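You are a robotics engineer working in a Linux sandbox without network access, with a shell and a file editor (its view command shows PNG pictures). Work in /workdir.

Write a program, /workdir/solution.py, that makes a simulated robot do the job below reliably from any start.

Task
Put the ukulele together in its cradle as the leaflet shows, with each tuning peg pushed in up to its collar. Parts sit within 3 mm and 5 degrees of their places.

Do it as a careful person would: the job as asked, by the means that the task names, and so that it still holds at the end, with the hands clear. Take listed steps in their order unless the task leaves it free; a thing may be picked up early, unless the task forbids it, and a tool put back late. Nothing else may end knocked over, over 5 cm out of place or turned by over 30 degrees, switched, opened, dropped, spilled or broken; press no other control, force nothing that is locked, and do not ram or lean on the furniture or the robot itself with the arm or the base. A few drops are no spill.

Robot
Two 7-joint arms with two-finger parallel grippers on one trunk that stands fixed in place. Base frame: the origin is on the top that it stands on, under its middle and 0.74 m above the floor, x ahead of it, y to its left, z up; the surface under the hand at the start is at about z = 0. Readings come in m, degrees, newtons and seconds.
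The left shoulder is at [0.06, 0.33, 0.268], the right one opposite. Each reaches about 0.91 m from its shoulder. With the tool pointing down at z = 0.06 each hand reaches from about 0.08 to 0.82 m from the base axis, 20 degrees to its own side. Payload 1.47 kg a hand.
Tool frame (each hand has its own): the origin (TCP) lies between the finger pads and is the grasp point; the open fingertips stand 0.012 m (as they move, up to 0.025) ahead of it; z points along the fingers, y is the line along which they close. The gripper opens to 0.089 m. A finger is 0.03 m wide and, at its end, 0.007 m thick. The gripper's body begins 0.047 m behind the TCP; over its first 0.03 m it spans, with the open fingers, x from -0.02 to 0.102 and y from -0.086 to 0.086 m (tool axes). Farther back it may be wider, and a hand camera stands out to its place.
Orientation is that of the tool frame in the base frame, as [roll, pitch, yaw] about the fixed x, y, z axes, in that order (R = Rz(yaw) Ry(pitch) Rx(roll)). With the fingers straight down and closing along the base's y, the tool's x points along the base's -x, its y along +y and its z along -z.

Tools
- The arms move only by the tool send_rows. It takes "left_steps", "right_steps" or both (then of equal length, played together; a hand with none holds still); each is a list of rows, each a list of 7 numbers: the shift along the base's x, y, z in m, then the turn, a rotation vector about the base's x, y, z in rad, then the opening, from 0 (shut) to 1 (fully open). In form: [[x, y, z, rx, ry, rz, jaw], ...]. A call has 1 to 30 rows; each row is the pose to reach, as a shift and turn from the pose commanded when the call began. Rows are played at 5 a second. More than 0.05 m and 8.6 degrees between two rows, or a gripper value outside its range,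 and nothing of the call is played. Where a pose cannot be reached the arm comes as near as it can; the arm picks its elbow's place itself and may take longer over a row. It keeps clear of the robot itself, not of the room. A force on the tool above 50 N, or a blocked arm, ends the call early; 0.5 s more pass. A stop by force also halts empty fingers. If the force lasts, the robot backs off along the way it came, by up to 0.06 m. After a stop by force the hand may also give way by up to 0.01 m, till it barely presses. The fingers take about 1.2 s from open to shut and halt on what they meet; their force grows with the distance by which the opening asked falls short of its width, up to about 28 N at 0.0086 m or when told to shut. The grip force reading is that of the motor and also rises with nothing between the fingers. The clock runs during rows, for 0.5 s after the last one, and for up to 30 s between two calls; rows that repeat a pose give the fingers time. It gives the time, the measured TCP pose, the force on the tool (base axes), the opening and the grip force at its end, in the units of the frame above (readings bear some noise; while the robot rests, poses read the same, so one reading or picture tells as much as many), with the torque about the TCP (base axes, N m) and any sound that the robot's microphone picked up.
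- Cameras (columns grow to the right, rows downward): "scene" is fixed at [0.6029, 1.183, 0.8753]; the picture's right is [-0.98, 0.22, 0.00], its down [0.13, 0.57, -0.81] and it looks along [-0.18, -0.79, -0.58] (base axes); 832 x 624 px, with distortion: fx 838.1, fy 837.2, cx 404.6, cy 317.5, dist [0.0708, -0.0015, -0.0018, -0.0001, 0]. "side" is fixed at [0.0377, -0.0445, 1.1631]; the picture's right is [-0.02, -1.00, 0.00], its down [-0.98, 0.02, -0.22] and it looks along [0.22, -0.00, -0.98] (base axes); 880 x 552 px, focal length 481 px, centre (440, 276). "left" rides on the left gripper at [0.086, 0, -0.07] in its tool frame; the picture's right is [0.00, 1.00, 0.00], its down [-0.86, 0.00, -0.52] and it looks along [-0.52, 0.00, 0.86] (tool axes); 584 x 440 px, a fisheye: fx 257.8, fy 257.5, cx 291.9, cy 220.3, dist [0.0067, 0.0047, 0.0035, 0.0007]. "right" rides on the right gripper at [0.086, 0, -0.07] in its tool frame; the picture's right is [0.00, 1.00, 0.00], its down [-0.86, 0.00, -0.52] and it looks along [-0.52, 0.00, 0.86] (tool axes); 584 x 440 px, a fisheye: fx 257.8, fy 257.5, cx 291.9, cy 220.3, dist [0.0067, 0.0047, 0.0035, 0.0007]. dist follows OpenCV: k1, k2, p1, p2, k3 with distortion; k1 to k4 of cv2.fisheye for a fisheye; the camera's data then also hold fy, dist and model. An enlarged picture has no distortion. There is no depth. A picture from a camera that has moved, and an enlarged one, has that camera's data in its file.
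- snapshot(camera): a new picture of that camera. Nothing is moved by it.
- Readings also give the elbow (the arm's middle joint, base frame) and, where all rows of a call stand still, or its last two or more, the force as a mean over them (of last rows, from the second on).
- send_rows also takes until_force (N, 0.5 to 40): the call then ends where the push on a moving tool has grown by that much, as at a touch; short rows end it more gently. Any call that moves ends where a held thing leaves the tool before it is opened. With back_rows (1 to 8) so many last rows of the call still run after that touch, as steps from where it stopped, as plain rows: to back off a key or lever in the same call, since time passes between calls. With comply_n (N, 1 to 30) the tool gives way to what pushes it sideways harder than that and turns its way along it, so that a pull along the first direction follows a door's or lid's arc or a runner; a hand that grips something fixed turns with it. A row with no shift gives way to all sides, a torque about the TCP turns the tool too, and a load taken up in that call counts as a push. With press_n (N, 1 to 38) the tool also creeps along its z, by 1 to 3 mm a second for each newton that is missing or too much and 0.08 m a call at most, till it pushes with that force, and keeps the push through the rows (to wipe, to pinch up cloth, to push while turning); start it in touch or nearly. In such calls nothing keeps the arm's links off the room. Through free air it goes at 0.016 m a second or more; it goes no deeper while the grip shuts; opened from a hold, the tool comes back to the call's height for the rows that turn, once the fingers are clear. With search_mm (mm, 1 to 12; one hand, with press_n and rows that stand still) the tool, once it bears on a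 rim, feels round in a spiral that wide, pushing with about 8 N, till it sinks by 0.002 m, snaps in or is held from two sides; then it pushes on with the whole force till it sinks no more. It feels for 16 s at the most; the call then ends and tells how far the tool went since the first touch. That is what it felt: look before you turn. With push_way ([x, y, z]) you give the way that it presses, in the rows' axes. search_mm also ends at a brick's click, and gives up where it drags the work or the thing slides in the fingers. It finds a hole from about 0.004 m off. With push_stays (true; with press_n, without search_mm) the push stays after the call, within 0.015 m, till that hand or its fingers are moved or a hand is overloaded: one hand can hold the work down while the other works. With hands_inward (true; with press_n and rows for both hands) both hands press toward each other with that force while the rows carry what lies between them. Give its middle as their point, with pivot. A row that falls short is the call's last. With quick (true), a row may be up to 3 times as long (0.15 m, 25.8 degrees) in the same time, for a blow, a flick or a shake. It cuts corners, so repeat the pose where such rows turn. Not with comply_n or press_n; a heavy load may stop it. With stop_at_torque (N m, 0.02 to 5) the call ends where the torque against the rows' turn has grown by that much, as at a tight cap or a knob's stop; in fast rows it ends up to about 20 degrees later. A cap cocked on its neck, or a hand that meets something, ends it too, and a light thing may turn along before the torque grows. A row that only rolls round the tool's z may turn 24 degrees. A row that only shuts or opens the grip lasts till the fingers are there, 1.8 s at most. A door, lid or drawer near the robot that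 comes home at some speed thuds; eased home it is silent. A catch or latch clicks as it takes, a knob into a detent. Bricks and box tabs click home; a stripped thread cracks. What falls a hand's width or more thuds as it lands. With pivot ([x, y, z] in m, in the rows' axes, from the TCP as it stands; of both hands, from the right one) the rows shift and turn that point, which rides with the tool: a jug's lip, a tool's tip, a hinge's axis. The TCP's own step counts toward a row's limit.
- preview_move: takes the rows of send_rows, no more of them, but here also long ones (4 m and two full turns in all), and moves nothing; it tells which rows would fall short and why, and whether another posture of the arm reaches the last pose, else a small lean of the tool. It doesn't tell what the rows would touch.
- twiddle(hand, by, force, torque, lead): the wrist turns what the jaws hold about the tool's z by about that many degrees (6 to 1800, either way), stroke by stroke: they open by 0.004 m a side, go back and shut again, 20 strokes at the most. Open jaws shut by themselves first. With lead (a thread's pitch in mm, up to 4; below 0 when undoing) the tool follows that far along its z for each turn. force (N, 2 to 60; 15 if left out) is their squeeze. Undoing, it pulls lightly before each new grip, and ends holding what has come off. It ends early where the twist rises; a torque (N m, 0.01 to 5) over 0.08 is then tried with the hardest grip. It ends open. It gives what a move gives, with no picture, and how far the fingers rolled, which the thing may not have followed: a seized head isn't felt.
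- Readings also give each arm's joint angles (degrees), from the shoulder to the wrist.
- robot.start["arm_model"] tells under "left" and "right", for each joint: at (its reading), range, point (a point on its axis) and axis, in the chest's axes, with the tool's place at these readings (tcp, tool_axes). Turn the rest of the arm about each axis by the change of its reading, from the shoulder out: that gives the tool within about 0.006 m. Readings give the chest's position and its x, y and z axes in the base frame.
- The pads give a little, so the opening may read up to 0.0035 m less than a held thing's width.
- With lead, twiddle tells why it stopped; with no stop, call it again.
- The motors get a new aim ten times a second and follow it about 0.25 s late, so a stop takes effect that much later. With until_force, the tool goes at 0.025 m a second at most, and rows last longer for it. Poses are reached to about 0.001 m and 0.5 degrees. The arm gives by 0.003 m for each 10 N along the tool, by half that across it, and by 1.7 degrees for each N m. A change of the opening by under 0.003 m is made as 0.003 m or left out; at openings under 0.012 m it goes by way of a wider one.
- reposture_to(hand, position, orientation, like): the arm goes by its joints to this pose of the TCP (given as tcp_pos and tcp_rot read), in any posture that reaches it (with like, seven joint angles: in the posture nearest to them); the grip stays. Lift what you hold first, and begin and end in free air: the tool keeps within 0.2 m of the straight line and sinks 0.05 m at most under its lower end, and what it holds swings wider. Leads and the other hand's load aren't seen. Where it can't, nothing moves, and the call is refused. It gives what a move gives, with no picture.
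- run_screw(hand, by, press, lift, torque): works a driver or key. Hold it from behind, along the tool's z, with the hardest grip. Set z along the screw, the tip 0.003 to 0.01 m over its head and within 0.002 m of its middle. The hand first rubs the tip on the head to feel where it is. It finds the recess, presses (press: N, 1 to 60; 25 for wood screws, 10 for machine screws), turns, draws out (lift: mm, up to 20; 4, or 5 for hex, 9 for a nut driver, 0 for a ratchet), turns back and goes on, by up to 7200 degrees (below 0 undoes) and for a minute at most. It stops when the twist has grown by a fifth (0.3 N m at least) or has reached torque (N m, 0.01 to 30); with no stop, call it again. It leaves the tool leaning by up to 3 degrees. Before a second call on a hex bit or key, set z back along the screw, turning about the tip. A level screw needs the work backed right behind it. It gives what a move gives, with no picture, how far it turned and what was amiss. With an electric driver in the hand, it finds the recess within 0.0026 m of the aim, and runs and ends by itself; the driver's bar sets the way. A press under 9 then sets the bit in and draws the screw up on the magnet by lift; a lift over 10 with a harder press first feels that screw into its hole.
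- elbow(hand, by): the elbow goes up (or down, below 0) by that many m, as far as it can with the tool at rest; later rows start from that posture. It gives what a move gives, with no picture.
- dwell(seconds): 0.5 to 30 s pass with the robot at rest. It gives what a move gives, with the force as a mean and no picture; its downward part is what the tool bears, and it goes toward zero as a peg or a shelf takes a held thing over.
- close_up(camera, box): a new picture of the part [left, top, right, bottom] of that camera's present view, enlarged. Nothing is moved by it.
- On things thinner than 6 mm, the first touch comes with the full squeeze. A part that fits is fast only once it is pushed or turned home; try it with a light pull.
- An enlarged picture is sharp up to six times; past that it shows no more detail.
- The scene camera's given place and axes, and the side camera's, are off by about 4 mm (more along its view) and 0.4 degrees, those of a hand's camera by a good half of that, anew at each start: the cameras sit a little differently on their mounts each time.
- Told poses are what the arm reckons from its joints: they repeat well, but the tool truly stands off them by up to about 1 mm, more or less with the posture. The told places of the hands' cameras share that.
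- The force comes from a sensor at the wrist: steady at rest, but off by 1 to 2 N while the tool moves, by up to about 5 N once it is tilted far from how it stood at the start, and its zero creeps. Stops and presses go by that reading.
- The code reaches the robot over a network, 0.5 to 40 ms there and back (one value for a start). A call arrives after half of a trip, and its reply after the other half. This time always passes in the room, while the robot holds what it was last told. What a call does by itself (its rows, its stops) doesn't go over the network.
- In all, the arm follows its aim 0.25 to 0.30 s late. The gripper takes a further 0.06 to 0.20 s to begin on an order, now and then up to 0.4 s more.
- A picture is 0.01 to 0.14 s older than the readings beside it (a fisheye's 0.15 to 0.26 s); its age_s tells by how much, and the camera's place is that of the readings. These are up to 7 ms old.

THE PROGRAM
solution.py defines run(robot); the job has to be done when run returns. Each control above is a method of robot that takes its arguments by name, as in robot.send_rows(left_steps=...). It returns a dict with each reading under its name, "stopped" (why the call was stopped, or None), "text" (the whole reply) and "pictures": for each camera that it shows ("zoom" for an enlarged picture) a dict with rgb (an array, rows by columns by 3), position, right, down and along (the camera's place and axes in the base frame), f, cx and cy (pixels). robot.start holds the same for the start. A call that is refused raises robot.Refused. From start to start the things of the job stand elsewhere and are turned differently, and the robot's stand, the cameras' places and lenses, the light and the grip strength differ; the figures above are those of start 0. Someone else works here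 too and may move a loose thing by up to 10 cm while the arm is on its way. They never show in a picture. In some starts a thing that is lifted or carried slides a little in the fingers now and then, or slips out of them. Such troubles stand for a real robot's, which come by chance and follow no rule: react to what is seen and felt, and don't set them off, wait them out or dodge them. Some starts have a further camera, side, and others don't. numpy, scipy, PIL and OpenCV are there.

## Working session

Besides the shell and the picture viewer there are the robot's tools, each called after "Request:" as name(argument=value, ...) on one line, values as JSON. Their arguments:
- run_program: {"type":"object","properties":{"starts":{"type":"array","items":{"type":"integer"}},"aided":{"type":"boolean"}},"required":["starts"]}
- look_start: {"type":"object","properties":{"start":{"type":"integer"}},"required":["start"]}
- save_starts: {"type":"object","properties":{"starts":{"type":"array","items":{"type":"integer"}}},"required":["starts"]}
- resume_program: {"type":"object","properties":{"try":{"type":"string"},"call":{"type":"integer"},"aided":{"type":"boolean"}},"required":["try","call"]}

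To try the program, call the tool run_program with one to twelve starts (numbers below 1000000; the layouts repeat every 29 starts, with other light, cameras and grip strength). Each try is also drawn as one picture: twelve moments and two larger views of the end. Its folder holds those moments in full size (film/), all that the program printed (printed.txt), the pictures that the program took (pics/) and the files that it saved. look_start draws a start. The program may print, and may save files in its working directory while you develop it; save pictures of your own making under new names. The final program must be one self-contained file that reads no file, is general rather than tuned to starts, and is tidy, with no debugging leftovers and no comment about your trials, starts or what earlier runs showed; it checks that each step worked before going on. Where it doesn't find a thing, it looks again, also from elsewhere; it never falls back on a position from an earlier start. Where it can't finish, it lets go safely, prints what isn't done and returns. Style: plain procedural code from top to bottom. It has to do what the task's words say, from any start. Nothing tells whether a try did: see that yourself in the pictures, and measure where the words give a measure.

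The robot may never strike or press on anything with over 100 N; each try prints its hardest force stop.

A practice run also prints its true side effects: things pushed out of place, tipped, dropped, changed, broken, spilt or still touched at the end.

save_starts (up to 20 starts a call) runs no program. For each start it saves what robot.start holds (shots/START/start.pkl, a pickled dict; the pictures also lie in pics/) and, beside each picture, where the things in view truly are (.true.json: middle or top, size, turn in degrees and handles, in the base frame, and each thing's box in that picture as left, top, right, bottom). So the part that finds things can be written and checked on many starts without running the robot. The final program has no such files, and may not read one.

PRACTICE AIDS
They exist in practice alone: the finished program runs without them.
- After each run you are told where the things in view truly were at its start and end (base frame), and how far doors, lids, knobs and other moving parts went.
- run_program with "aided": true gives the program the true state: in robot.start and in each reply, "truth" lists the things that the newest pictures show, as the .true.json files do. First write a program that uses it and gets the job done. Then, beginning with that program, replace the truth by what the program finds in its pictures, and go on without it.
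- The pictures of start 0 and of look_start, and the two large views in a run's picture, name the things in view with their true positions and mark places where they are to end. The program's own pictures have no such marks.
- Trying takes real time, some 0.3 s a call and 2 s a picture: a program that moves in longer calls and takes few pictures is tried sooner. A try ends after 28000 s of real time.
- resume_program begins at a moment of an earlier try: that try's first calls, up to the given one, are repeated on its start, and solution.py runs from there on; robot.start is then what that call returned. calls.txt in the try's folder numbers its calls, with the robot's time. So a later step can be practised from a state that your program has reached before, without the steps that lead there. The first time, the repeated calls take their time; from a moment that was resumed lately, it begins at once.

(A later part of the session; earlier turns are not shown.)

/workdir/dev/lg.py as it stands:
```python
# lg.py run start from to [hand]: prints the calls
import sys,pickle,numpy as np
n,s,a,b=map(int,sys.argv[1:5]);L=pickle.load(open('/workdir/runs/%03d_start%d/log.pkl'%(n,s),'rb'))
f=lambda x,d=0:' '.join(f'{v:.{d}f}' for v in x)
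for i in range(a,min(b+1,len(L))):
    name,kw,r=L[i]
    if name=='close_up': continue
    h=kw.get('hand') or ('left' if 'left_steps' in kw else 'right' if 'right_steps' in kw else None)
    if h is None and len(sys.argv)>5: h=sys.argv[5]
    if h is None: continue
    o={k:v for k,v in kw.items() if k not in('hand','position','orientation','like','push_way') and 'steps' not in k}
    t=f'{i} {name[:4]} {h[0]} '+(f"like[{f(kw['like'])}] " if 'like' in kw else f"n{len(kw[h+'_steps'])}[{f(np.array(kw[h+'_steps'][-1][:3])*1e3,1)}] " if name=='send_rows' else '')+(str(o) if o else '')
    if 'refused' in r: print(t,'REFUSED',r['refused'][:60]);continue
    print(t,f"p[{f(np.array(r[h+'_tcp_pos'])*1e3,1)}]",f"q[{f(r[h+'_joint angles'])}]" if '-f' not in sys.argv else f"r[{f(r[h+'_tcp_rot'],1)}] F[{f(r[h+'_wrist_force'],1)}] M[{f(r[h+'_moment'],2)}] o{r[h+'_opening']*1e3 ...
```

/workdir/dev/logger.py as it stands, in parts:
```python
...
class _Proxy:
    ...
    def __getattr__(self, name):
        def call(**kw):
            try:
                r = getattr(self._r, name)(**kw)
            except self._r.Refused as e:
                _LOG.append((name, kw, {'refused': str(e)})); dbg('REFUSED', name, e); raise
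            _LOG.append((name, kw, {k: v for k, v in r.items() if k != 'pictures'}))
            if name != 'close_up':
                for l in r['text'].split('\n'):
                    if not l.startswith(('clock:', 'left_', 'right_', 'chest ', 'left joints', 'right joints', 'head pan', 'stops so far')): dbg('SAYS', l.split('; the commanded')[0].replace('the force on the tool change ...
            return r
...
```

```bash
cd /workdir/runs; grep -E "found (peg|rack)" 017_start*/dbg.txt | cut -c1-220; grep -E "TROUBLE|RESULT" 017_start46/dbg.txt | cut -c1-150; sed -n '/plan bridge/,$p' 017_start46/dbg.txt | cut -c1-170
```

```text
017_start39/dbg.txt:[67] found rack [(0.46, [356.0, -311.0, 13.0]), (0.2, [384.0, -312.0, 12.0])]
017_start39/dbg.txt:[81] found peg [(0.52, [394.0, -339.0, 20.0]), (0.49, [322.0, -296.0, 11.0]), (0.48, [314.0, -339.0, 20.0]), (0.48, [394.0, -283.0, 19.0])]
017_start39/dbg.txt:[508] found peg [(0.22, [265.0, -106.0, 25.0]), (0.21, [313.0, -334.0, 22.0])]
017_start39/dbg.txt:[546] found peg [(0.56, [86.0, 352.0, 14.0]), (0.51, [585.0, 182.0, 17.0])]
017_start39/dbg.txt:[588] found peg [(0.37, [96.0, -321.0, 8.0]), (0.37, [332.0, -297.0, 12.0])]
017_start39/dbg.txt:[699] found peg [(0.41, [331.0, -296.0, 10.0]), (0.27, [525.0, -115.0, 73.0])]
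017_start43/dbg.txt:[66] found rack [(0.47, [354.0, -359.0, 12.0]), (-0.21, [286.0, -51.0, 8.0])]
017_start43/dbg.txt:[80] found peg [(0.54, [385.0, -371.0, 11.0]), (0.54, [394.0, -332.0, 20.0]), (0.51, [314.0, -387.0, 20.0]), (0.51, [314.0, -331.0, 20.0])]
017_start46/dbg.txt:[66] found rack [(0.5, [354.0, -409.0, 11.0]), (0.01, [321.0, -412.0, 12.0])]
017_start46/dbg.txt:[80] found peg [(0.54, [313.0, -438.0, 21.0]), (0.53, [391.0, -421.0, 10.0]), (0.51, [393.0, -382.0, 20.0]), (0.5, [314.0, -382.0, 20.0])]
[97] TROUBLE the fingers missed the brace
[106] TROUBLE the brace is not where it was seen
[170] RESULT brace [0.03 -0.08] [-0.38 0.35 -0.05 -4.28 0.05 0.07]
[232] RESULT neck [-0.15] [0.23 0.28 -0.16 0.15 0.05 -0.08]
[270] RESULT soundboard [-0.29 -0.14 -0.3 -0.15] [0.0 0.26 -0.22 0.07 0.0 0.04]
[310] RESULT rosette [-0.56 -0.48 -0.49 -0.41] [0.01 0.22 -0.48 0.14 -0.12 0.43]
[359] RESULT bridge [-0.4 -0.26] [-0.23 -0.48 -0.33 0.38 -0.14 -0.03]
[400] RESULT saddle [0.31 0.36] [0.12 0.05 0.34 0.21 -0.08 0.03]
[443] RESULT string guide [0.84 1.0] [0.06 0.09 -0.92 0.42 0.28 0.12]
[485] RESULT fretboard [0.29 0.38] [-0.45 0.22 0.33 0.11 -0.05 0.02]
[519] TROUBLE the peg cannot be made out at its seat
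[312] plan bridge right True 7.72 1.66 24 4.5 [0.0 0.0 20.37][180.0 0.0 -0.0] [153.0 -4.0 -59.0 162.0 160.0 -22.0 -148.0]
[321] locate bridge 0.72 [91.69 -172.95 8.17][0.0 -0.0 80.79] moved [1.05 4.37]
[321] plan bridge right True 6.94 1.36 24 4.5 [0.0 0.0 19.25][180.0 0.0 -0.0] [158.0 -10.0 -69.0 163.0 155.0 -23.0 -148.0]
[326] grasped 24.0 24 [0.0 0.0 0.8]
[329] REFUSED reposture_to it found no way there; nothing moved
[331] REFUSED reposture_to it found no way there; nothing moved
[334] REFUSED reposture_to it found no way there; nothing moved
[342] sight 2 [0.86 0.7] host [-0.18 0.02 -0.14 0.04 -0.12 -0.06] part [-0.71 -0.02 -0.24 0.26 -0.09 0.5]
[345] sight 2 [0.87 0.7] host [0.01 -0.12 0.01 -0.01 -0.02 0.0] part [0.27 0.63 0.16 -0.1 0.6 -0.8]
[347] peck [4.58 4.6] of 8.4 [-0.69 -0.35 4.59 0.21 -0.02 0.0]
[349] sight 2 [0.88 0.71] host [-0.26 0.38 -0.32 0.01 -0.03 -0.01] part [0.06 -0.43 0.4 -0.06 -0.12 0.0]
[349] seen [4.57 4.44] [-0.38 -0.3 4.5 0.15 0.13 0.01]
[350] SAYS stopped in row 9 (right hand): touch
[350] fed [-0.33 -0.46] [-0.2 -0.2 1.3]
[351] pressed 5 [-0.68 -0.52] [-1.2 -0.9 5.3]
[352] pressed 10 [-0.73 -0.67] [-2.3 -2.7 9.0]
[353] pressed 15 [-0.84 -0.77] [-2.1 -4.7 13.5]
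[354] pressed 2 [-0.68 -0.72] [0.2 -0.1 2.8]
[359] sight 2 [0.87 0.71] host [0.45 0.47 0.78 -0.07 0.03 -0.25] part [0.18 0.64 -1.09 0.07 0.14 0.29]
[359] RESULT bridge [-0.4 -0.26] [-0.23 -0.48 -0.33 0.38 -0.14 -0.03]
[361] plan saddle right True 5.67 2.14 4 4.5 [0.0 0.0 18.5][180.0 0.0 180.0] [-6.0 -4.0 8.0 163.0 2.0 21.0 136.0]
[369] locate saddle 0.83 [363.56 -324.09 14.57][-0.0 -0.01 43.34] moved [1.68 0.29]
[369] plan saddle right True 5.82 2.14 4 4.5 [0.0 0.0 18.5][180.0 0.0 180.0] [-13.0 -3.0 15.0 163.0 3.0 21.0 136.0]
[374] grasped 4.0 4 [0.2 -0.2 0.7]
[383] sight 2 [0.68 0.82] host [-0.04 -0.0 0.17 -0.28 0.04 0.11] part [0.47 -0.42 -1.25 0.01 -0.02 0.21]
[386] sight 2 [0.63 0.81] host [-0.06 -0.01 -0.14 0.06 0.03 -0.02] part [0.3 -0.03 0.21 0.01 0.0 -0.12]
[388] peck [1.89 1.99] of 6 [0.0 -0.15 1.94 0.23 -0.15 0.02]
[390] sight 2 [0.57 0.92] host [0.03 0.15 -0.09 -0.19 -0.04 0.09] part [-0.21 0.1 0.26 -0.27 0.01 0.05]
[390] seen [1.74 1.8] [0.19 -0.22 1.77 0.69 -0.1 -0.12]
[391] SAYS stopped in row 7 (right hand): touch
[391] fed [-0.06 0.0] [0.3 -0.4 1.4]
[392] pressed 5 [-0.03 -0.03] [-0.5 -0.4 5.4]
[393] pressed 10 [-0.13 -0.13] [-0.1 -2.1 9.8]
[394] pressed 15 [-0.13 -0.13] [-1.9 -4.7 15.0]
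[395] pressed 2 [-0.13 -0.12] [0.1 -0.4 2.8]
[400] sight 2 [0.59 0.91] host [0.13 0.23 -0.0 -0.15 0.3 0.03] part [-0.25 0.2 -0.46 0.43 0.23 -0.08]
[400] RESULT saddle [0.31 0.36] [0.12 0.05 0.34 0.21 -0.08 0.03]
[402] plan string guide left True 6.96 2.13 6 4.5 [-0.0 0.0 -34.62][0.0 0.0 180.0] [46.0 -2.0 30.0 160.0 6.0 24.0 136.0]
[412] locate string guide 0.79 [135.0 27.06 16.19][0.01 0.0 65.48] moved [1.25 2.38]
[412] plan string guide left True 6.89 2.13 6 4.5 [-0.0 0.0 -34.62][0.0 0.0 180.0] [59.0 -3.0 18.0 161.0 2.0 21.0 140.0]
[417] grasped 6.0 6 [-0.2 0.2 0.6]
[426] sight 2 [0.77 0.8] host [-0.33 -0.14 -0.34 0.02 0.03 -0.06] part [-0.47 0.32 0.71 0.19 -0.24 -0.12]
[429] sight 2 [0.73 0.7] host [0.09 0.07 0.21 -0.02 -0.02 0.02] part [-0.23 0.41 0.64 0.13 -0.3 -0.38]
[431] peck [2.27 2.12] of 7 [-0.3 0.52 2.2 0.15 -0.27 0.16]
[433] sight 2 [0.71 0.72] host [0.21 0.56 0.12 0.06 0.01 -0.12] part [0.99 0.01 -0.72 -0.23 2.01 0.15]
[433] seen [3.63 2.36] [0.83 -0.05 3.0 -0.15 -2.28 0.13]
[434] SAYS stopped in row 9 (left hand): touch
[434] fed [1.53 0.26] [-0.3 1.0 2.5]
[435] pressed 5 [1.04 -0.23] [-0.4 0.2 5.2]
[436] pressed 10 [0.64 -0.63] [-1.3 1.6 9.6]
[437] pressed 15 [0.58 -0.75] [-1.1 2.1 15.3]
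[438] pressed 2 [1.73 0.46] [-0.3 -1.6 1.1]
[443] sight 2 [0.75 0.85] host [0.29 -0.24 0.23 -0.04 -0.09 -0.08] part [-0.83 -0.25 -0.19 -0.24 -2.47 0.33]
[443] RESULT string guide [0.84 1.0] [0.06 0.09 -0.92 0.42 0.28 0.12]
[445] plan fretboard left True 3.39 1.36 40.7 4.5 [0.0 0.0 20.4][180.0 0.0 180.0] [25.0 16.0 -3.0 133.0 1.0 31.0 112.0]
[453] locate fretboard 0.8 [479.87 158.19 19.09][-0.41 0.12 -89.98] moved [0.9 0.81]
[453] plan fretboard left True 2.93 1.36 40.7 4.5 [0.0 0.0 20.4][180.0 0.0 180.0] [23.0 16.0 -0.0 132.0 0.0 32.0 112.0]
[458] grasped 41.3 40.7 [-0.5 0.0 1.0]
[467] sight 2 [0.68 0.74] host [-0.79 0.41 -0.98 0.06 0.23 -0.17] part [0.08 0.22 -0.1 -0.23 0.01 0.17]
[470] sight 2 [0.66 0.77] host [0.42 -0.22 0.32 -0.11 -0.02 0.28] part [-0.11 -0.35 -0.34 -0.15 -0.02 -0.09]
[472] SAYS stopped in row 8 (left hand): touch
[472] peck [4.47 4.18] of 5.8 [-0.05 0.02 4.33 0.15 0.19 -0.14]
[473] felt [0.56 0.27] [0.0 -0.4 0.9] [-0.32 0.52 0.43 0.15 0.09 -0.24]
[475] sight 2 [0.68 0.72] host [0.07 -0.02 0.19 0.1 -0.05 -0.23] part [-0.08 0.26 0.02 -0.16 -0.1 -0.04]
[475] seen [0.3 0.39] [0.15 0.47 0.34 -0.05 -0.02 0.03]
[476] SAYS stopped in row 4 (left hand): touch
[476] fed [0.3 0.39] [-0.1 0.0 0.6]
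[477] pressed 5 [0.23 0.69] [-1.5 2.5 7.0]
[478] pressed 10 [0.22 0.49] [-2.0 1.5 7.6]
[479] pressed 15 [-0.08 0.19] [-2.4 4.0 13.7]
[480] pressed 2 [-0.07 0.39] [-0.2 -0.1 0.6]
[485] sight 2 [0.72 0.76] host [0.31 -0.35 -0.47 -0.1 0.01 0.22] part [0.11 -0.05 0.16 -0.07 0.1 0.09]
[485] RESULT fretboard [0.29 0.38] [-0.45 0.22 0.33 0.11 -0.05 0.02]
[487] plan peg right True 6.85 0.25 21 4.5 [-24.5 0.0 20.93][180.0 0.0 180.0] [-28.0 -17.0 5.0 172.0 -3.0 25.0 160.0]
[497] locate peg 0.79 [314.27 -438.3 19.45][1.09 -0.35 -0.1] moved [0.43 3.92]
[497] plan peg right True 6.37 0.25 21 4.5 [-24.5 0.0 20.93][180.0 0.0 180.0] [-26.0 -17.0 1.0 171.0 3.0 26.0 152.0]
[502] grasped 20.8 21 [0.3 -0.4 0.4]
[512] sight 2 [0.85 0.81] host [-0.61 -0.45 0.27 0.02 -0.02 0.04] part [-0.38 -0.67 0.14 0.39 0.88 -0.06]
[515] sight 2 [0.83 0.76] host [0.02 0.04 -0.02 0.02 -0.03 -0.02] part [0.42 0.39 0.11 0.24 -0.11 0.02]
[517] peck [21.55] of 26.5 [-21.55 0.14 -0.35 0.18 0.02 -0.12]
[519] sight 2 [0.25 0.79] host [0.58 0.04 0.47 0.05 0.06 -0.09] part [-0.65 0.04 -0.09 0.11 -0.3 0.01]
[519] TROUBLE the peg cannot be made out at its seat
[519] real 1129.38 cpu 171.88
```

View /workdir/runs/017_start46/film.png

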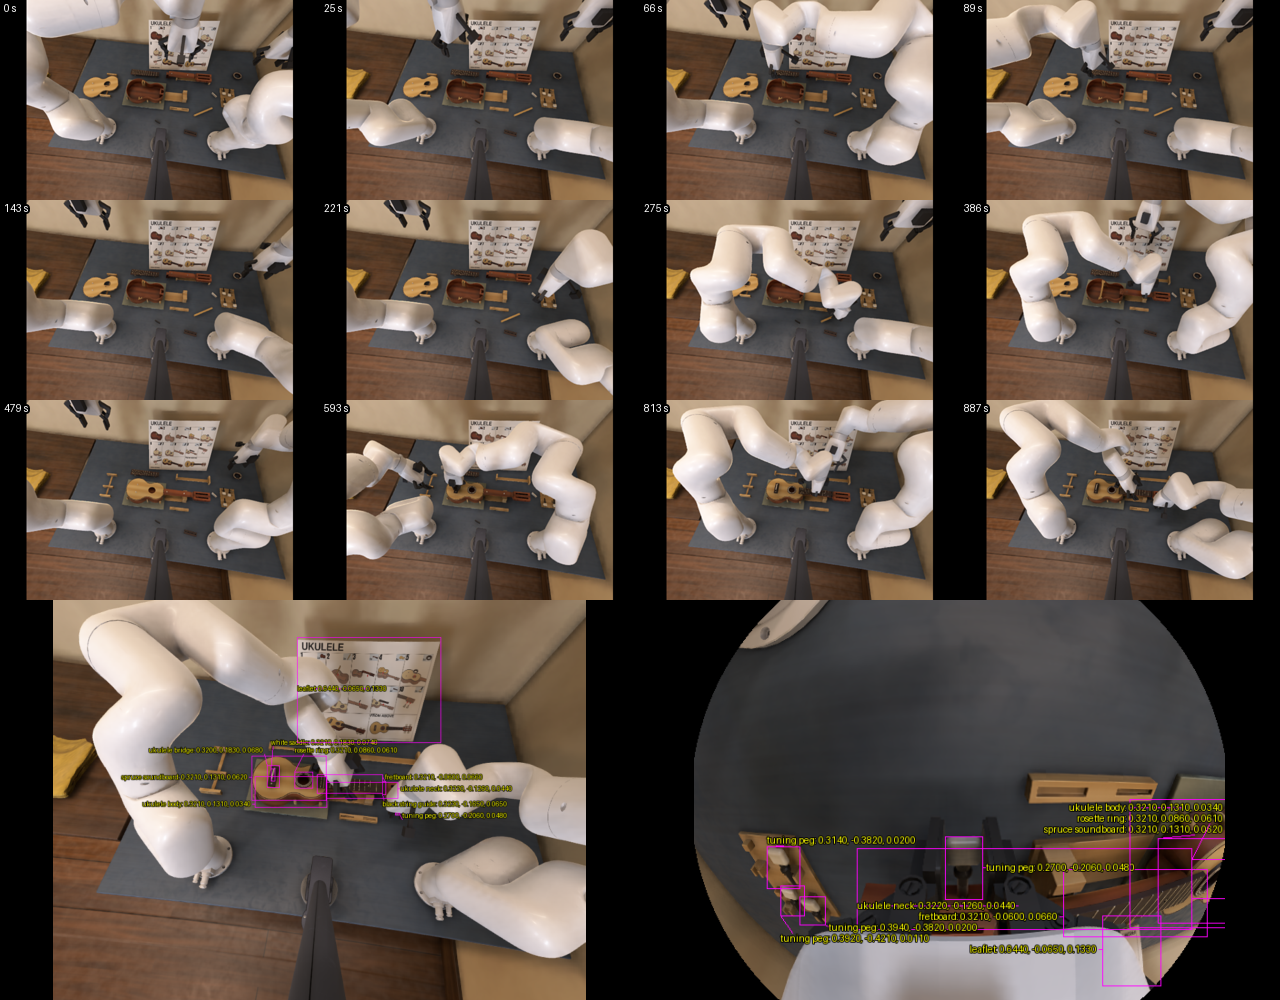

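```bash
cd /workdir/dev; python3 show.py 17 46:515,519,433; cd ../runs; sed -n '/plan brace/,/\[170\]/p' 017_start46/dbg.txt | grep -vE "sight|plan" | cut -c1-170; echo; sed -n '/RESULT soundboard/,$p' 017_start43/dbg.txt | cut -c1-170; echo;  sed -n '/plan brace/,/plan rosette/p' 017_start39/dbg.txt | cut -c1-170
```

```text
[90] locate brace 0.57 [232.12 -249.77 12.5][3.4 -0.06 120.35] moved [3.29 1.0]
[95] grasped 0.0 10 [-0.1 0.0 0.4]
[97] TROUBLE the fingers missed the brace
[106] locate brace 0.21 [230.91 -250.4 15.36][-0.0 0.02 120.5] moved [3.17 3.4]
[106] TROUBLE the brace is not where it was seen
[121] found brace [(0.83, [184.0, -172.0, 8.0]), (0.44, [342.0, -82.0, 11.0])]
[131] locate brace 0.79 [183.96 -171.13 15.29][-0.0 -0.01 120.36] moved [0.87 2.04]
[143] locate brace 0.79 [184.31 -171.01 15.96][-0.01 0.02 120.39] moved [0.76 0.04]
[148] grasped 10.0 10 [-0.3 0.0 0.2]
[162] peck [7.83 7.8] of 13 [-0.39 -0.03 7.82 0.01 -0.02 0.09]
[164] seen [7.93 7.86] [-0.13 0.2 7.9 0.09 -0.04 0.06]
[165] SAYS stopped in row 12 (left hand): touch
[165] fed [-0.27 -0.34] [-0.1 0.1 0.5]

[205] RESULT soundboard [-0.26 -0.08 -0.43 -0.25] [0.01 0.28 -0.26 0.1 0.06 -0.09]
[207] plan rosette right True 6.67 1.06 57.8 4.5 [0.0 0.0 18.74][180.0 0.0 180.0] [67.0 -9.0 -36.0 167.0 161.0 -22.0 -56.0]
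[216] SAYS right hand out of reach, approached as far as the arm can: row 3 (row 3: the arm would meet the robot's body; short by 0.016 m and 0.0 degrees)
[216] TROUBLE the right arm did not arrive: None
[216] plan rosette right True 6.67 1.06 57.8 4.5 [0.0 0.0 18.74][180.0 0.0 -0.0] [67.0 -9.0 -36.0 167.0 161.0 -22.0 124.0]
[222] SAYS right hand out of reach, approached as far as the arm can: row 3 (row 3: the arm would meet the robot's body; short by 0.015 m and 0.0 degrees)
[222] TROUBLE the right arm did not arrive: None
[222] plan rosette right True 6.67 1.06 57.8 4.5 [0.0 0.0 18.74][180.0 0.0 180.0] [67.0 -9.0 -36.0 167.0 161.0 -22.0 -116.0]
[231] locate rosette 0.88 [194.18 -286.38 11.22][0.0 -0.02 0.71] moved [2.33 1.65]
[231] plan rosette right True 6.14 1.06 57.8 4.5 [0.0 0.0 18.74][180.0 0.0 180.0] [72.0 -11.0 -45.0 166.0 160.0 -23.0 -104.0]
[236] grasped 56.9 57.8 [-0.3 -0.3 0.5]
[239] REFUSED reposture_to it found no way there; nothing moved
[240] SAYS heard: thud
[240] SAYS stopped (right hand): the held thing left the tool
[240] TROUBLE the rosette slipped out of the fingers
[253] found rosette [(0.56, [416.0, -209.0, 15.0]), (0.18, [401.0, -200.0, 64.0])]
[253] plan rosette right True 3.54 1.06 57.8 4.5 [0.0 0.0 18.74][180.0 0.0 -0.0] [19.0 11.0 0.0 138.0 -1.0 43.0 -84.0]
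[261] locate rosette 0.88 [415.1 -207.44 17.83][7.63 16.79 13.8] moved [3.07 10.67]
[261] plan rosette right True 3.73 1.41 57.8 4.5 [0.0 0.0 19.24][180.0 0.0 -0.0] [20.0 15.0 -5.0 132.0 12.0 50.0 -112.0]
[265] SAYS stopped in row 1 (right hand): the held thing left the tool
[266] grasped 0.0 57.8 [-0.1 -0.5 0.1]
[268] TROUBLE the fingers missed the rosette
[268] plan bridge
[277] locate bridge 0.71 [383.42 -188.56 8.88][0.0 -0.0 97.55] moved [9.62 5.29]
[277] plan bridge
[277] TROUBLE there is no grip on the bridge
[277] plan bridge
[285] locate bridge 0.7 [383.32 -188.55 8.86][0.01 -0.0 97.57] moved [0.1 0.02]
[285] plan bridge
[285] TROUBLE there is no grip on the bridge
[285] plan bridge
[293] locate bridge 0.71 [383.71 -188.62 8.83][0.01 -0.0 97.55] moved [0.4 0.02]
[293] plan bridge
[293] TROUBLE there is no grip on the bridge
[293] plan bridge
[301] locate bridge 0.67 [383.46 -189.04 8.08][0.0 0.01 97.43] moved [0.9 0.12]
[301] plan bridge
[301] TROUBLE there is no grip on the bridge
[301] real 663.87 cpu 238.1

[81] plan brace left True 8.05 1.18 10 4.5 [5.65 -0.0 13.09][180.0 15.0 -0.0] [58.0 78.0 53.0 47.0 -48.0 59.0 160.0]
[90] SAYS left hand out of reach, approached as far as the arm can: row 1 (row 1: the arm would meet the other arm; short by 0.019 m and 0.0 degrees)
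[90] TROUBLE the left arm did not arrive: None
[90] plan brace right True 8.19 2.01 10 4.5 [25.0 0.0 10.8][180.0 0.0 180.0] [30.0 -10.0 -50.0 166.0 161.0 -23.0 -68.0]
[100] SAYS the right forearm leant on something, up to 104 N
[100] SAYS hardest press of base, trunk or arm so far: 69 N
[100] SAYS stopped in row 1 (right hand): the arm was blocked (forearm on something outside)
[100] TROUBLE the right arm did not arrive: stopped in row 1 (right hand): the arm was blocked (forearm on something outside); the commanded pose is now the measured one
[100] plan brace right True 8.19 2.01 10 4.5 [25.0 0.0 10.8][180.0 0.0 -0.0] [30.0 -10.0 -50.0 166.0 161.0 -23.0 112.0]
[101] SAYS hardest press of base, trunk or arm so far: 69 N
[102] SAYS hardest press of base, trunk or arm so far: 69 N
[103] SAYS hardest press of base, trunk or arm so far: 69 N
[104] SAYS hardest press of base, trunk or arm so far: 69 N
[105] SAYS hardest press of base, trunk or arm so far: 69 N
[106] SAYS hardest press of base, trunk or arm so far: 69 N
[108] SAYS right hand out of reach, approached as far as the arm can: row 3 (row 3: the arm would meet the robot's body; short by 0.016 m and 0.0 degrees)
[108] SAYS hardest press of base, trunk or arm so far: 69 N
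[108] TROUBLE the right arm did not arrive: None
[108] plan brace left True 8.36 1.18 10 4.5 [5.65 0.0 13.09][180.0 -15.0 180.0] [58.0 78.0 53.0 47.0 -48.0 59.0 -20.0]
[109] SAYS hardest press of base, trunk or arm so far: 69 N
[110] SAYS hardest press of base, trunk or arm so far: 69 N
[111] SAYS hardest press of base, trunk or arm so far: 69 N
[112] SAYS hardest press of base, trunk or arm so far: 69 N
[113] SAYS hardest press of base, trunk or arm so far: 69 N
[114] SAYS hardest press of base, trunk or arm so far: 69 N
[115] SAYS hardest press of base, trunk or arm so far: 69 N
[117] SAYS left hand out of reach, approached as far as the arm can: row 2 (row 2: the arm would meet the other arm; short by 0.018 m and 0.0 degrees)
[117] SAYS hardest press of base, trunk or arm so far: 69 N
[117] TROUBLE the left arm did not arrive: None
[117] plan neck right True 3.18 1.36 38.32 4.5 [130.0 0.0 17.76][180.0 0.0 -0.0] [54.0 22.0 -4.0 120.0 0.0 38.0 -128.0]
[118] SAYS hardest press of base, trunk or arm so far: 69 N
[119] SAYS hardest press of base, trunk or arm so far: 69 N
[120] SAYS hardest press of base, trunk or arm so far: 69 N
[121] SAYS hardest press of base, trunk or arm so far: 69 N
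[122] SAYS hardest press of base, trunk or arm so far: 69 N
[123] SAYS hardest press of base, trunk or arm so far: 69 N
[124] SAYS hardest press of base, trunk or arm so far: 69 N
[125] SAYS hardest press of base, trunk or arm so far: 69 N
[127] SAYS hardest press of base, trunk or arm so far: 69 N
[128] SAYS hardest press of base, trunk or arm so far: 69 N
[129] locate neck 0.72 [519.28 56.5 42.71][0.6 1.55 178.42] moved [0.71 0.18]
[129] plan neck right True 2.78 1.36 38.32 4.5 [130.0 0.0 17.76][180.0 0.0 -0.0] [55.0 22.0 -5.0 120.0 0.0 38.0 -128.0]
[130] SAYS hardest press of base, trunk or arm so far: 69 N
[131] SAYS hardest press of base, trunk or arm so far: 69 N
[132] SAYS hardest press of base, trunk or arm so far: 69 N
[133] SAYS hardest press of base, trunk or arm so far: 69 N
[134] SAYS hardest press of base, trunk or arm so far: 69 N
[134] grasped 38.4 38.32 [0.2 0.1 0.3]
[135] SAYS hardest press of base, trunk or arm so far: 69 N
[136] SAYS hardest press of base, trunk or arm so far: 69 N
[137] SAYS hardest press of base, trunk or arm so far: 69 N
[138] SAYS hardest press of base, trunk or arm so far: 69 N
[139] SAYS hardest press of base, trunk or arm so far: 69 N
[140] SAYS hardest press of base, trunk or arm so far: 69 N
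[141] SAYS hardest press of base, trunk or arm so far: 69 N
[145] sight 2 [0.9 0.78] host [-0.22 0.04 -0.93 -0.21 -0.04 -0.04] part [-0.95 -0.03 -0.18 1.61 0.29 0.06]
[146] SAYS hardest press of base, trunk or arm so far: 69 N
[150] sight 2 [0.89 0.8] host [0.25 -0.17 -0.33 0.01 -0.01 0.03] part [0.45 -0.13 0.29 0.09 -0.06 0.02]
[151] SAYS hardest press of base, trunk or arm so far: 69 N
[152] SAYS hardest press of base, trunk or arm so far: 69 N
[152] peck [30.93] of 36 [-0.42 0.14 30.96 -0.24 -0.05 0.09]
[156] sight 2 [0.86 0.78] host [-0.38 0.08 0.35 0.1 0.04 -0.03] part [0.33 0.12 -9.14 -0.19 -4.4 -0.1]
[156] seen [40.61] [0.16 -0.23 39.95 4.07 0.13 0.1]
[157] SAYS hardest press of base, trunk or arm so far: 69 N
[158] SAYS hardest press of base, trunk or arm so far: 69 N
[162] sight 2 [0.91 0.76] host [0.19 -0.01 0.32 0.07 -0.03 0.0] part [-0.05 0.23 -0.41 -0.08 -0.12 -0.06]
[163] SAYS hardest press of base, trunk or arm so far: 69 N
[164] SAYS hardest press of base, trunk or arm so far: 69 N
[164] peck [31.8] of 36 [0.2 -0.43 31.8 0.02 0.22 -0.06]
[168] sight 2 [0.91 0.77] host [-0.29 0.04 -0.26 -0.03 0.02 -0.03] part [0.21 0.31 0.27 0.01 -0.07 -0.02]
[168] seen [31.77] [0.24 -0.7 31.76 0.11 0.19 -0.01]
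[169] SAYS hardest press of base, trunk or arm so far: 69 N
[169] SAYS stopped in row 27 (right hand): touch
[169] fed [0.28] [-0.1 0.3 0.3]
[170] SAYS hardest press of base, trunk or arm so far: 69 N
[170] pressed 5 [0.28] [-1.7 -1.3 5.5]
[171] SAYS hardest press of base, trunk or arm so far: 69 N
[171] pressed 10 [0.79] [-1.9 -2.4 10.8]
[172] SAYS hardest press of base, trunk or arm so far: 69 N
[172] pressed 15 [1.03] [-2.6 -3.4 13.3]
[173] SAYS hardest press of base, trunk or arm so far: 69 N
[173] pressed 2 [0.18] [-0.4 -0.1 0.3]
[174] SAYS hardest press of base, trunk or arm so far: 69 N
[175] SAYS hardest press of base, trunk or arm so far: 69 N
[176] SAYS hardest press of base, trunk or arm so far: 69 N
[180] sight 2 [0.88 0.86] host [0.14 0.41 0.07 -0.05 -0.03 -0.08] part [-0.2 -0.4 0.17 0.27 0.29 0.09]
[180] RESULT neck [-0.23] [0.63 0.23 -0.21 0.06 -0.13 0.1]
[181] SAYS hardest press of base, trunk or arm so far: 69 N
[182] SAYS hardest press of base, trunk or arm so far: 69 N
[182] plan soundboard left True 6.53 0.25 62.2 4.5 [-56.65 0.0 20.33][180.0 0.0 180.0] [-13.0 -3.0 -24.0 155.0 9.0 32.0 -80.0]
[183] SAYS hardest press of base, trunk or arm so far: 69 N
[184] SAYS hardest press of base, trunk or arm so far: 69 N
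[185] SAYS hardest press of base, trunk or arm so far: 69 N
[186] SAYS hardest press of base, trunk or arm so far: 69 N
[187] SAYS hardest press of base, trunk or arm so far: 69 N
[188] SAYS hardest press of base, trunk or arm so far: 69 N
[189] SAYS hardest press of base, trunk or arm so far: 69 N
[191] SAYS hardest press of base, trunk or arm so far: 69 N
[192] SAYS hardest press of base, trunk or arm so far: 69 N
[193] locate soundboard 0.87 [283.12 543.52 19.62][5.44 4.1 144.2] moved [0.96 0.11]
[193] plan soundboard left True 5.93 0.0 62.2 4.5 [-51.65 0.0 20.33][180.0 0.0 180.0] [-62.0 -3.0 26.0 155.0 13.0 32.0 -84.0]
[194] SAYS hardest press of base, trunk or arm so far: 69 N
[195] SAYS hardest press of base, trunk or arm so far: 69 N
[196] SAYS hardest press of base, trunk or arm so far: 69 N
[197] SAYS hardest press of base, trunk or arm so far: 69 N
[198] SAYS hardest press of base, trunk or arm so far: 69 N
[198] grasped 61.9 62.2 [-0.5 1.5 2.8]
[199] SAYS hardest press of base, trunk or arm so far: 69 N
[200] SAYS hardest press of base, trunk or arm so far: 69 N
[201] SAYS hardest press of base, trunk or arm so far: 69 N
[202] SAYS hardest press of base, trunk or arm so far: 69 N
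[203] SAYS hardest press of base, trunk or arm so far: 69 N
[204] SAYS hardest press of base, trunk or arm so far: 69 N
[205] SAYS hardest press of base, trunk or arm so far: 69 N
[207] sight 2 [0.83 0.78] host [0.16 -0.34 0.31 0.07 0.04 0.0] part [1.49 0.14 -0.15 0.1 0.13 -0.49]
[208] SAYS hardest press of base, trunk or arm so far: 69 N
[210] sight 2 [0.84 0.87] host [-0.21 -0.04 -0.03 -0.01 -0.02 -0.02] part [-0.09 -0.34 0.04 -0.04 0.07 -0.03]
[211] SAYS hardest press of base, trunk or arm so far: 69 N
[212] SAYS hardest press of base, trunk or arm so far: 69 N
[212] peck [2.53 2.35 2.68 2.5] of 6.7 [0.17 0.05 2.52 -0.05 0.09 -0.06]
[214] sight 2 [0.85 0.84] host [0.74 -0.21 0.25 -0.1 0.02 0.11] part [0.07 0.53 0.44 -0.0 0.11 -0.01]
[214] seen [2.11 1.98 1.69 1.56] [-0.03 0.33 1.83 0.15 0.07 -0.17]
[215] SAYS hardest press of base, trunk or arm so far: 69 N
[215] SAYS stopped in row 6 (left hand): touch
[215] fed [-0.19 -0.32 -0.61 -0.74] [0.2 0.1 1.1]
[216] SAYS hardest press of base, trunk or arm so far: 69 N
[217] SAYS hardest press of base, trunk or arm so far: 69 N
[218] SAYS hardest press of base, trunk or arm so far: 69 N
[220] sight 2 [0.88 0.85] host [-0.15 0.1 -0.07 -0.01 -0.01 0.01] part [0.25 -0.01 -0.16 -0.13 -0.06 -0.11]
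[220] RESULT soundboard [-0.15 -0.05 -0.42 -0.32] [-0.08 0.2 -0.24 0.05 0.09 -0.06]
[221] SAYS hardest press of base, trunk or arm so far: 69 N
[222] SAYS hardest press of base, trunk or arm so far: 69 N
[222] plan rosette right True 4.16 1.06 57.8 4.5 [0.0 0.0 18.74][180.0 0.0 180.0] [3.0 23.0 -0.0 126.0 -4.0 26.0 136.0]
```

View /workdir/tmp/a.png

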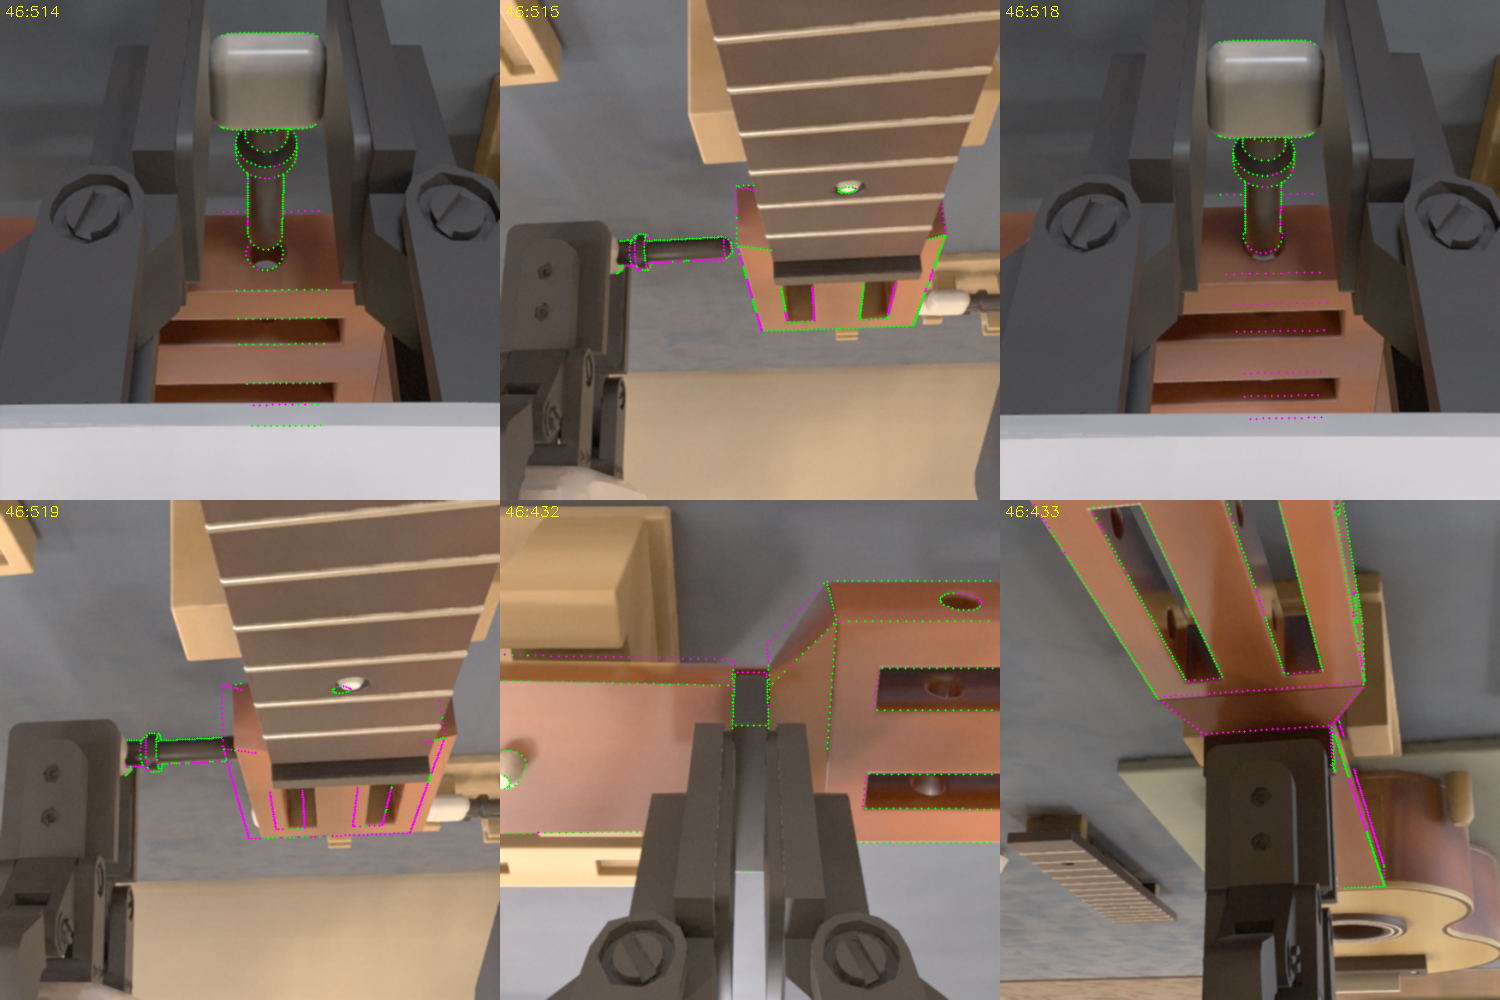

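```bash
cd /workdir/dev; sed -i "s/'head pan', 'stops so far'/'head pan', 'stops so far', 'hardest press'/" logger.py; sed -i '/hardest press/d' ../runs/017_start39/dbg.txt; python3 lg.py 17 39 91 108; python3 lg.py 17 43 208 240; sed -n '/RESULT fretboard/,/\[470\]/p' ../runs/017_start39/dbg.txt | head -50 | cut -c1-170
```

```text
91 repo l like[13 -12 54 110 -29 79 40]  p[333.0 -33.1 360.5] q[14 -11 53 110 -30 79 41] 
92 repo l like[0 -22 0 110 0 92 0]  p[414.4 330.6 401.5] q[0 -22 -0 110 0 92 -0] 
94 send r n3[0.0 0.0 0.0]  p[415.1 -330.1 402.0] q[-1 -22 1 110 0 92 -0] 
95 repo r like[11 -24 -8 134 85 22 -27]  p[578.2 -288.0 416.9] q[9 -24 -7 134 86 23 -27] 
96 repo r like[22 -25 -17 158 171 -47 -54]  p[210.2 -333.4 128.2] q[24 -26 -19 158 170 -47 -52] 
98 send r n3[0.3 -0.2 -0.1]  p[211.0 -333.6 127.9] q[24 -26 -19 158 170 -47 -52] 
100 send r n5[-28.4 -64.0 -0.1]  p[211.8 -335.5 128.2] q[42 -29 -31 159 161 -49 -39] stopped in row 1 (right hand): the arm was blocked
101 send r n3[0.0 0.0 0.0]  p[211.8 -335.6 128.1] q[42 -29 -31 159 161 -49 -39] 
102 repo r like[15 -34 -16 145 80 21 -52]  p[529.6 -310.2 390.1] q[15 -34 -15 145 81 21 -53] 
103 repo r like[-11 -38 -0 131 -0 92 -66]  p[317.3 -382.0 343.0] q[-10 -38 -1 130 -0 92 -66] 
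104 repo r like[-27 -50 -0 173 -0 58 -94]  p[247.3 -426.0 128.2] q[-27 -50 -1 173 -0 58 -93] 
106 send r n3[-0.1 -0.1 -0.1]  p[247.4 -425.8 127.8] q[-27 -50 -1 173 -0 58 -93] 
108 send r n5[-64.6 28.2 -0.0]  p[197.4 -404.5 127.4] q[-27 -74 -2 181 -2 74 -94] 
208 repo l like[0 -22 0 110 0 92 0]  p[414.3 330.4 401.6] q[0 -22 -0 110 0 92 -0] 
210 send r n3[0.0 0.0 0.0]  p[414.4 -329.4 401.4] q[0 -22 -0 110 0 92 0] 
211 repo r like[37 -21 -22 130 80 23 -29]  p[576.4 -170.2 422.6] q[38 -21 -22 130 80 23 -30] 
212 repo r like[74 -19 -44 149 159 -47 -59]  p[258.4 -264.6 127.5] q[74 -20 -43 150 159 -46 -58] 
214 send r n3[0.0 0.1 -0.0]  p[259.2 -264.1 127.4] q[75 -18 -44 149 160 -47 -60] 
216 send r n5[-66.9 -19.8 0.0]  p[207.4 -279.7 127.6] q[69 -31 -32 160 157 -50 -49] 
217 send r n3[0.0 0.0 0.0]  p[207.4 -279.8 127.6] q[69 -31 -32 160 157 -50 -49] 
218 repo r like[74 -19 -44 149 159 -47 121]  p[258.5 -264.4 127.2] q[79 -20 -47 150 157 -47 124] 
220 send r n3[0.2 -0.0 0.1]  p[258.8 -264.3 127.2] q[79 -21 -47 150 157 -47 124] 
222 send r n5[-66.8 -19.7 0.1]  p[205.9 -280.3 127.1] q[71 -33 -33 160 155 -50 132] 
223 send r n3[0.0 0.0 0.0]  p[206.2 -280.1 127.2] q[71 -32 -33 160 155 -50 132] 
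224 repo r like[34 -22 -19 138 153 -50 33]  p[353.2 -352.7 223.3] q[34 -21 -19 138 153 -50 32] 
225 repo r like[76 -19 -28 152 165 -46 -106]  p[208.5 -215.6 127.9] q[78 -20 -30 152 164 -46 -104] 
227 send r n3[0.1 -0.0 -0.0]  p[208.6 -215.6 128.0] q[78 -20 -30 152 164 -46 -104] 
229 send r n5[-16.7 -68.5 -0.0]  p[191.8 -283.9 127.6] q[68 -35 -29 163 157 -51 -107] 
230 send r n4[0.1 -0.1 -44.4]  p[192.1 -284.6 83.5] q[70 -27 -33 166 155 -40 -106] 
232 send r n3[0.0 0.0 0.0]  p[192.1 -284.5 83.6] q[70 -27 -33 166 155 -40 -106] 
233 send r n5[2.1 -2.1 -31.5]  p[194.7 -286.3 52.1] q[68 -18 -39 166 158 -30 -101] 
234 send r n11[-0.1 -0.0 -22.0] {'until_force': 6} p[194.2 -286.2 30.2] q[72 -11 -44 166 160 -23 -104] 
235 send r n3[0.0 0.0 0.0]  p[194.2 -286.1 30.3] q[72 -11 -44 166 160 -23 -104] 
236 send r n3[0.0 0.0 0.0]  p[194.2 -286.1 30.3] q[72 -11 -44 166 160 -23 -104] 
237 send r n8[0.0 0.1 30.2]  p[194.0 -286.3 60.3] q[68 -20 -38 166 157 -33 -99] 
238 send r n6[-0.2 -0.1 87.8]  p[193.6 -286.7 148.0] q[63 -37 -28 160 160 -55 -99] 
239 repo r like[62 -10 -14 135 80 -1 -12]  REFUSED it found no way there; nothing moved
240 repo r like[63 -23 -21 147 120 -28 -55]  p[375.2 -240.6 190.3] q[67 -28 -31 148 137 -36 -76] stopped (right hand): the held thing left the tool
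[439] RESULT fretboard [2.4 0.77] [-0.21 0.24 1.64 0.3 0.86 -0.89]
[441] plan peg right True 5.53 0.0 21 4.5 [-19.5 0.0 20.93][180.0 0.0 -0.0] [3.0 -5.0 -4.0 160.0 -6.0 26.0 4.0]
[451] locate peg 0.81 [394.05 -337.75 18.1][1.18 0.17 0.23] moved [1.93 3.33]
[451] plan peg right True 5.18 0.0 21 4.5 [-19.5 0.0 20.93][180.0 0.0 -0.0] [2.0 -5.0 -4.0 160.0 2.0 25.0 -4.0]
[456] grasped 21.1 21 [-0.1 0.5 -0.1]
[466] sight 2 [0.75 0.81] host [-1.09 0.32 -2.12 -0.91 -0.15 0.3] part [1.14 -1.01 -1.11 -0.32 0.22 -0.49]
[469] sight 2 [0.76 0.75] host [1.43 -0.02 -1.04 -0.25 0.12 -0.14] part [-0.25 0.04 -0.04 -0.31 -0.2 -0.01]
[471] peck [22.37] of 26.5 [-22.37 -0.48 -0.45 0.22 0.03 0.29]
[473] sight 2 [0.77 0.84] host [-1.09 0.19 0.07 0.03 0.2 0.8] part [-0.12 0.07 -0.14 -0.29 0.06 0.1]
[473] seen [24.36] [-24.36 -0.42 -0.34 -0.1 -0.24 -0.61]
[474] SAYS stopped in row 4 (right hand): touch
[474] fed [23.8] [-1.1 0.5 0.6]
[475] pressed 5 [23.16] [-5.4 1.1 1.3]
[476] pressed 10 [17.66] [-9.2 0.8 1.4]
[477] pressed 15 [0.19] [-8.4 -0.9 4.2]
[478] pressed 2 [2.94] [-1.9 -1.8 1.3]
[483] sight 2 [0.74 0.3] host [2.67 -1.21 -0.14 -0.02 0.07 -1.16] part [4.26 0.61 2.5 2.18 -0.65 0.13]
[483] RESULT peg [-3.08] [3.08 -0.63 -2.05 1.78 0.24 0.04]
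[483] TROUBLE the left arm has no clear way
[483] plan peg left True 1.21 0.25 21 4.5 [-24.5 0.0 -20.93][0.0 0.0 0.0] [65.0 19.0 -1.0 121.0 0.0 42.0 64.0]
[495] locate peg 0.4 [299.04 -113.76 42.47][8.26 9.7 -1.2] moved [6.55 11.34]
[495] TROUBLE the peg is not where it was seen
[508] found peg [(0.22, [265.0, -106.0, 25.0]), (0.21, [313.0, -334.0, 22.0])]
[546] found peg [(0.56, [86.0, 352.0, 14.0]), (0.51, [585.0, 182.0, 17.0])]
[546] plan peg
[546] TROUBLE no arm can look there
[546] plan peg
[546] TROUBLE no arm can look there
[546] plan peg right False 9.73 2.46 54.5 4.5 [-0.8 -5.0 20.35][-180.0 0.0 -90.0] [7.0 -14.0 0.0 173.0 2.0 18.0 88.0]
[555] locate peg 0.68 [322.49 -295.14 10.3][2.49 -5.47 7.25] moved [1.06 3.48]
[555] plan peg right False 11.09 4.42 54.5 4.5 [-0.8 -10.0 23.35][-180.0 0.0 -90.0] [36.0 9.0 -38.0 147.0 -157.0 -23.0 -120.0]
[560] grasped 28.3 54.5 [-12.6 -3.3 16.0]
[562] TROUBLE the right arm did not arrive: None
[562] plan peg right False 11.49 4.42 54.5 4.5 [-0.8 10.0 -23.35][0.0 0.0 -90.0] [36.0 9.0 -38.0 147.0 -157.0 -23.0 60.0]
[573] locate peg 0.36 [324.02 -296.21 10.17][3.18 -6.5 15.16] moved [1.87 8.07]
[573] TROUBLE the peg is not where it was seen
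[588] found peg [(0.37, [96.0, -321.0, 8.0]), (0.37, [332.0, -297.0, 12.0])]
[588] plan peg
[588] TROUBLE no arm can look there
[588] plan peg
[588] TROUBLE no arm can look there
[588] plan peg left True 4.7 0.0 21 4.5 [-24.55 0.0 18.85][180.0 15.0 180.0] [68.0 62.0 14.0 55.0 -30.0 64.0 -92.0]
[599] locate peg 0.66 [315.03 -337.46 19.08][-0.0 -0.19 0.44] moved [1.48 1.77]
[599] plan peg left True 3.4 1.26 21 4.5 [-29.5 0.0 -20.93][0.0 0.0 180.0] [71.0 63.0 0.0 52.0 -0.0 66.0 -108.0]
[604] grasped 21.1 21 [0.3 -0.1 0.8]
[614] sight 2 [0.78 0.85] host [-1.52 0.31 -1.47 -0.24 -0.23 0.18] part [-0.61 -0.59 0.33 0.0 0.06 0.24]
[617] sight 2 [0.77 0.83] host [0.04 0.1 0.36 -0.03 0.2 0.01] part [0.25 0.14 -0.26 -0.09 0.11 -0.07]
[619] peck [22.32] of 26.5 [22.32 -0.07 -0.44 0.01 -0.08 0.3]
[621] sight 2 [0.78 0.85] host [-0.49 -0.17 -0.42 -0.03 -0.27 -0.42] part [-0.01 0.28 -0.16 -0.03 -0.15 -0.07]
[621] seen [24.34] [24.33 0.05 -0.12 0.01 0.33 0.79]
```

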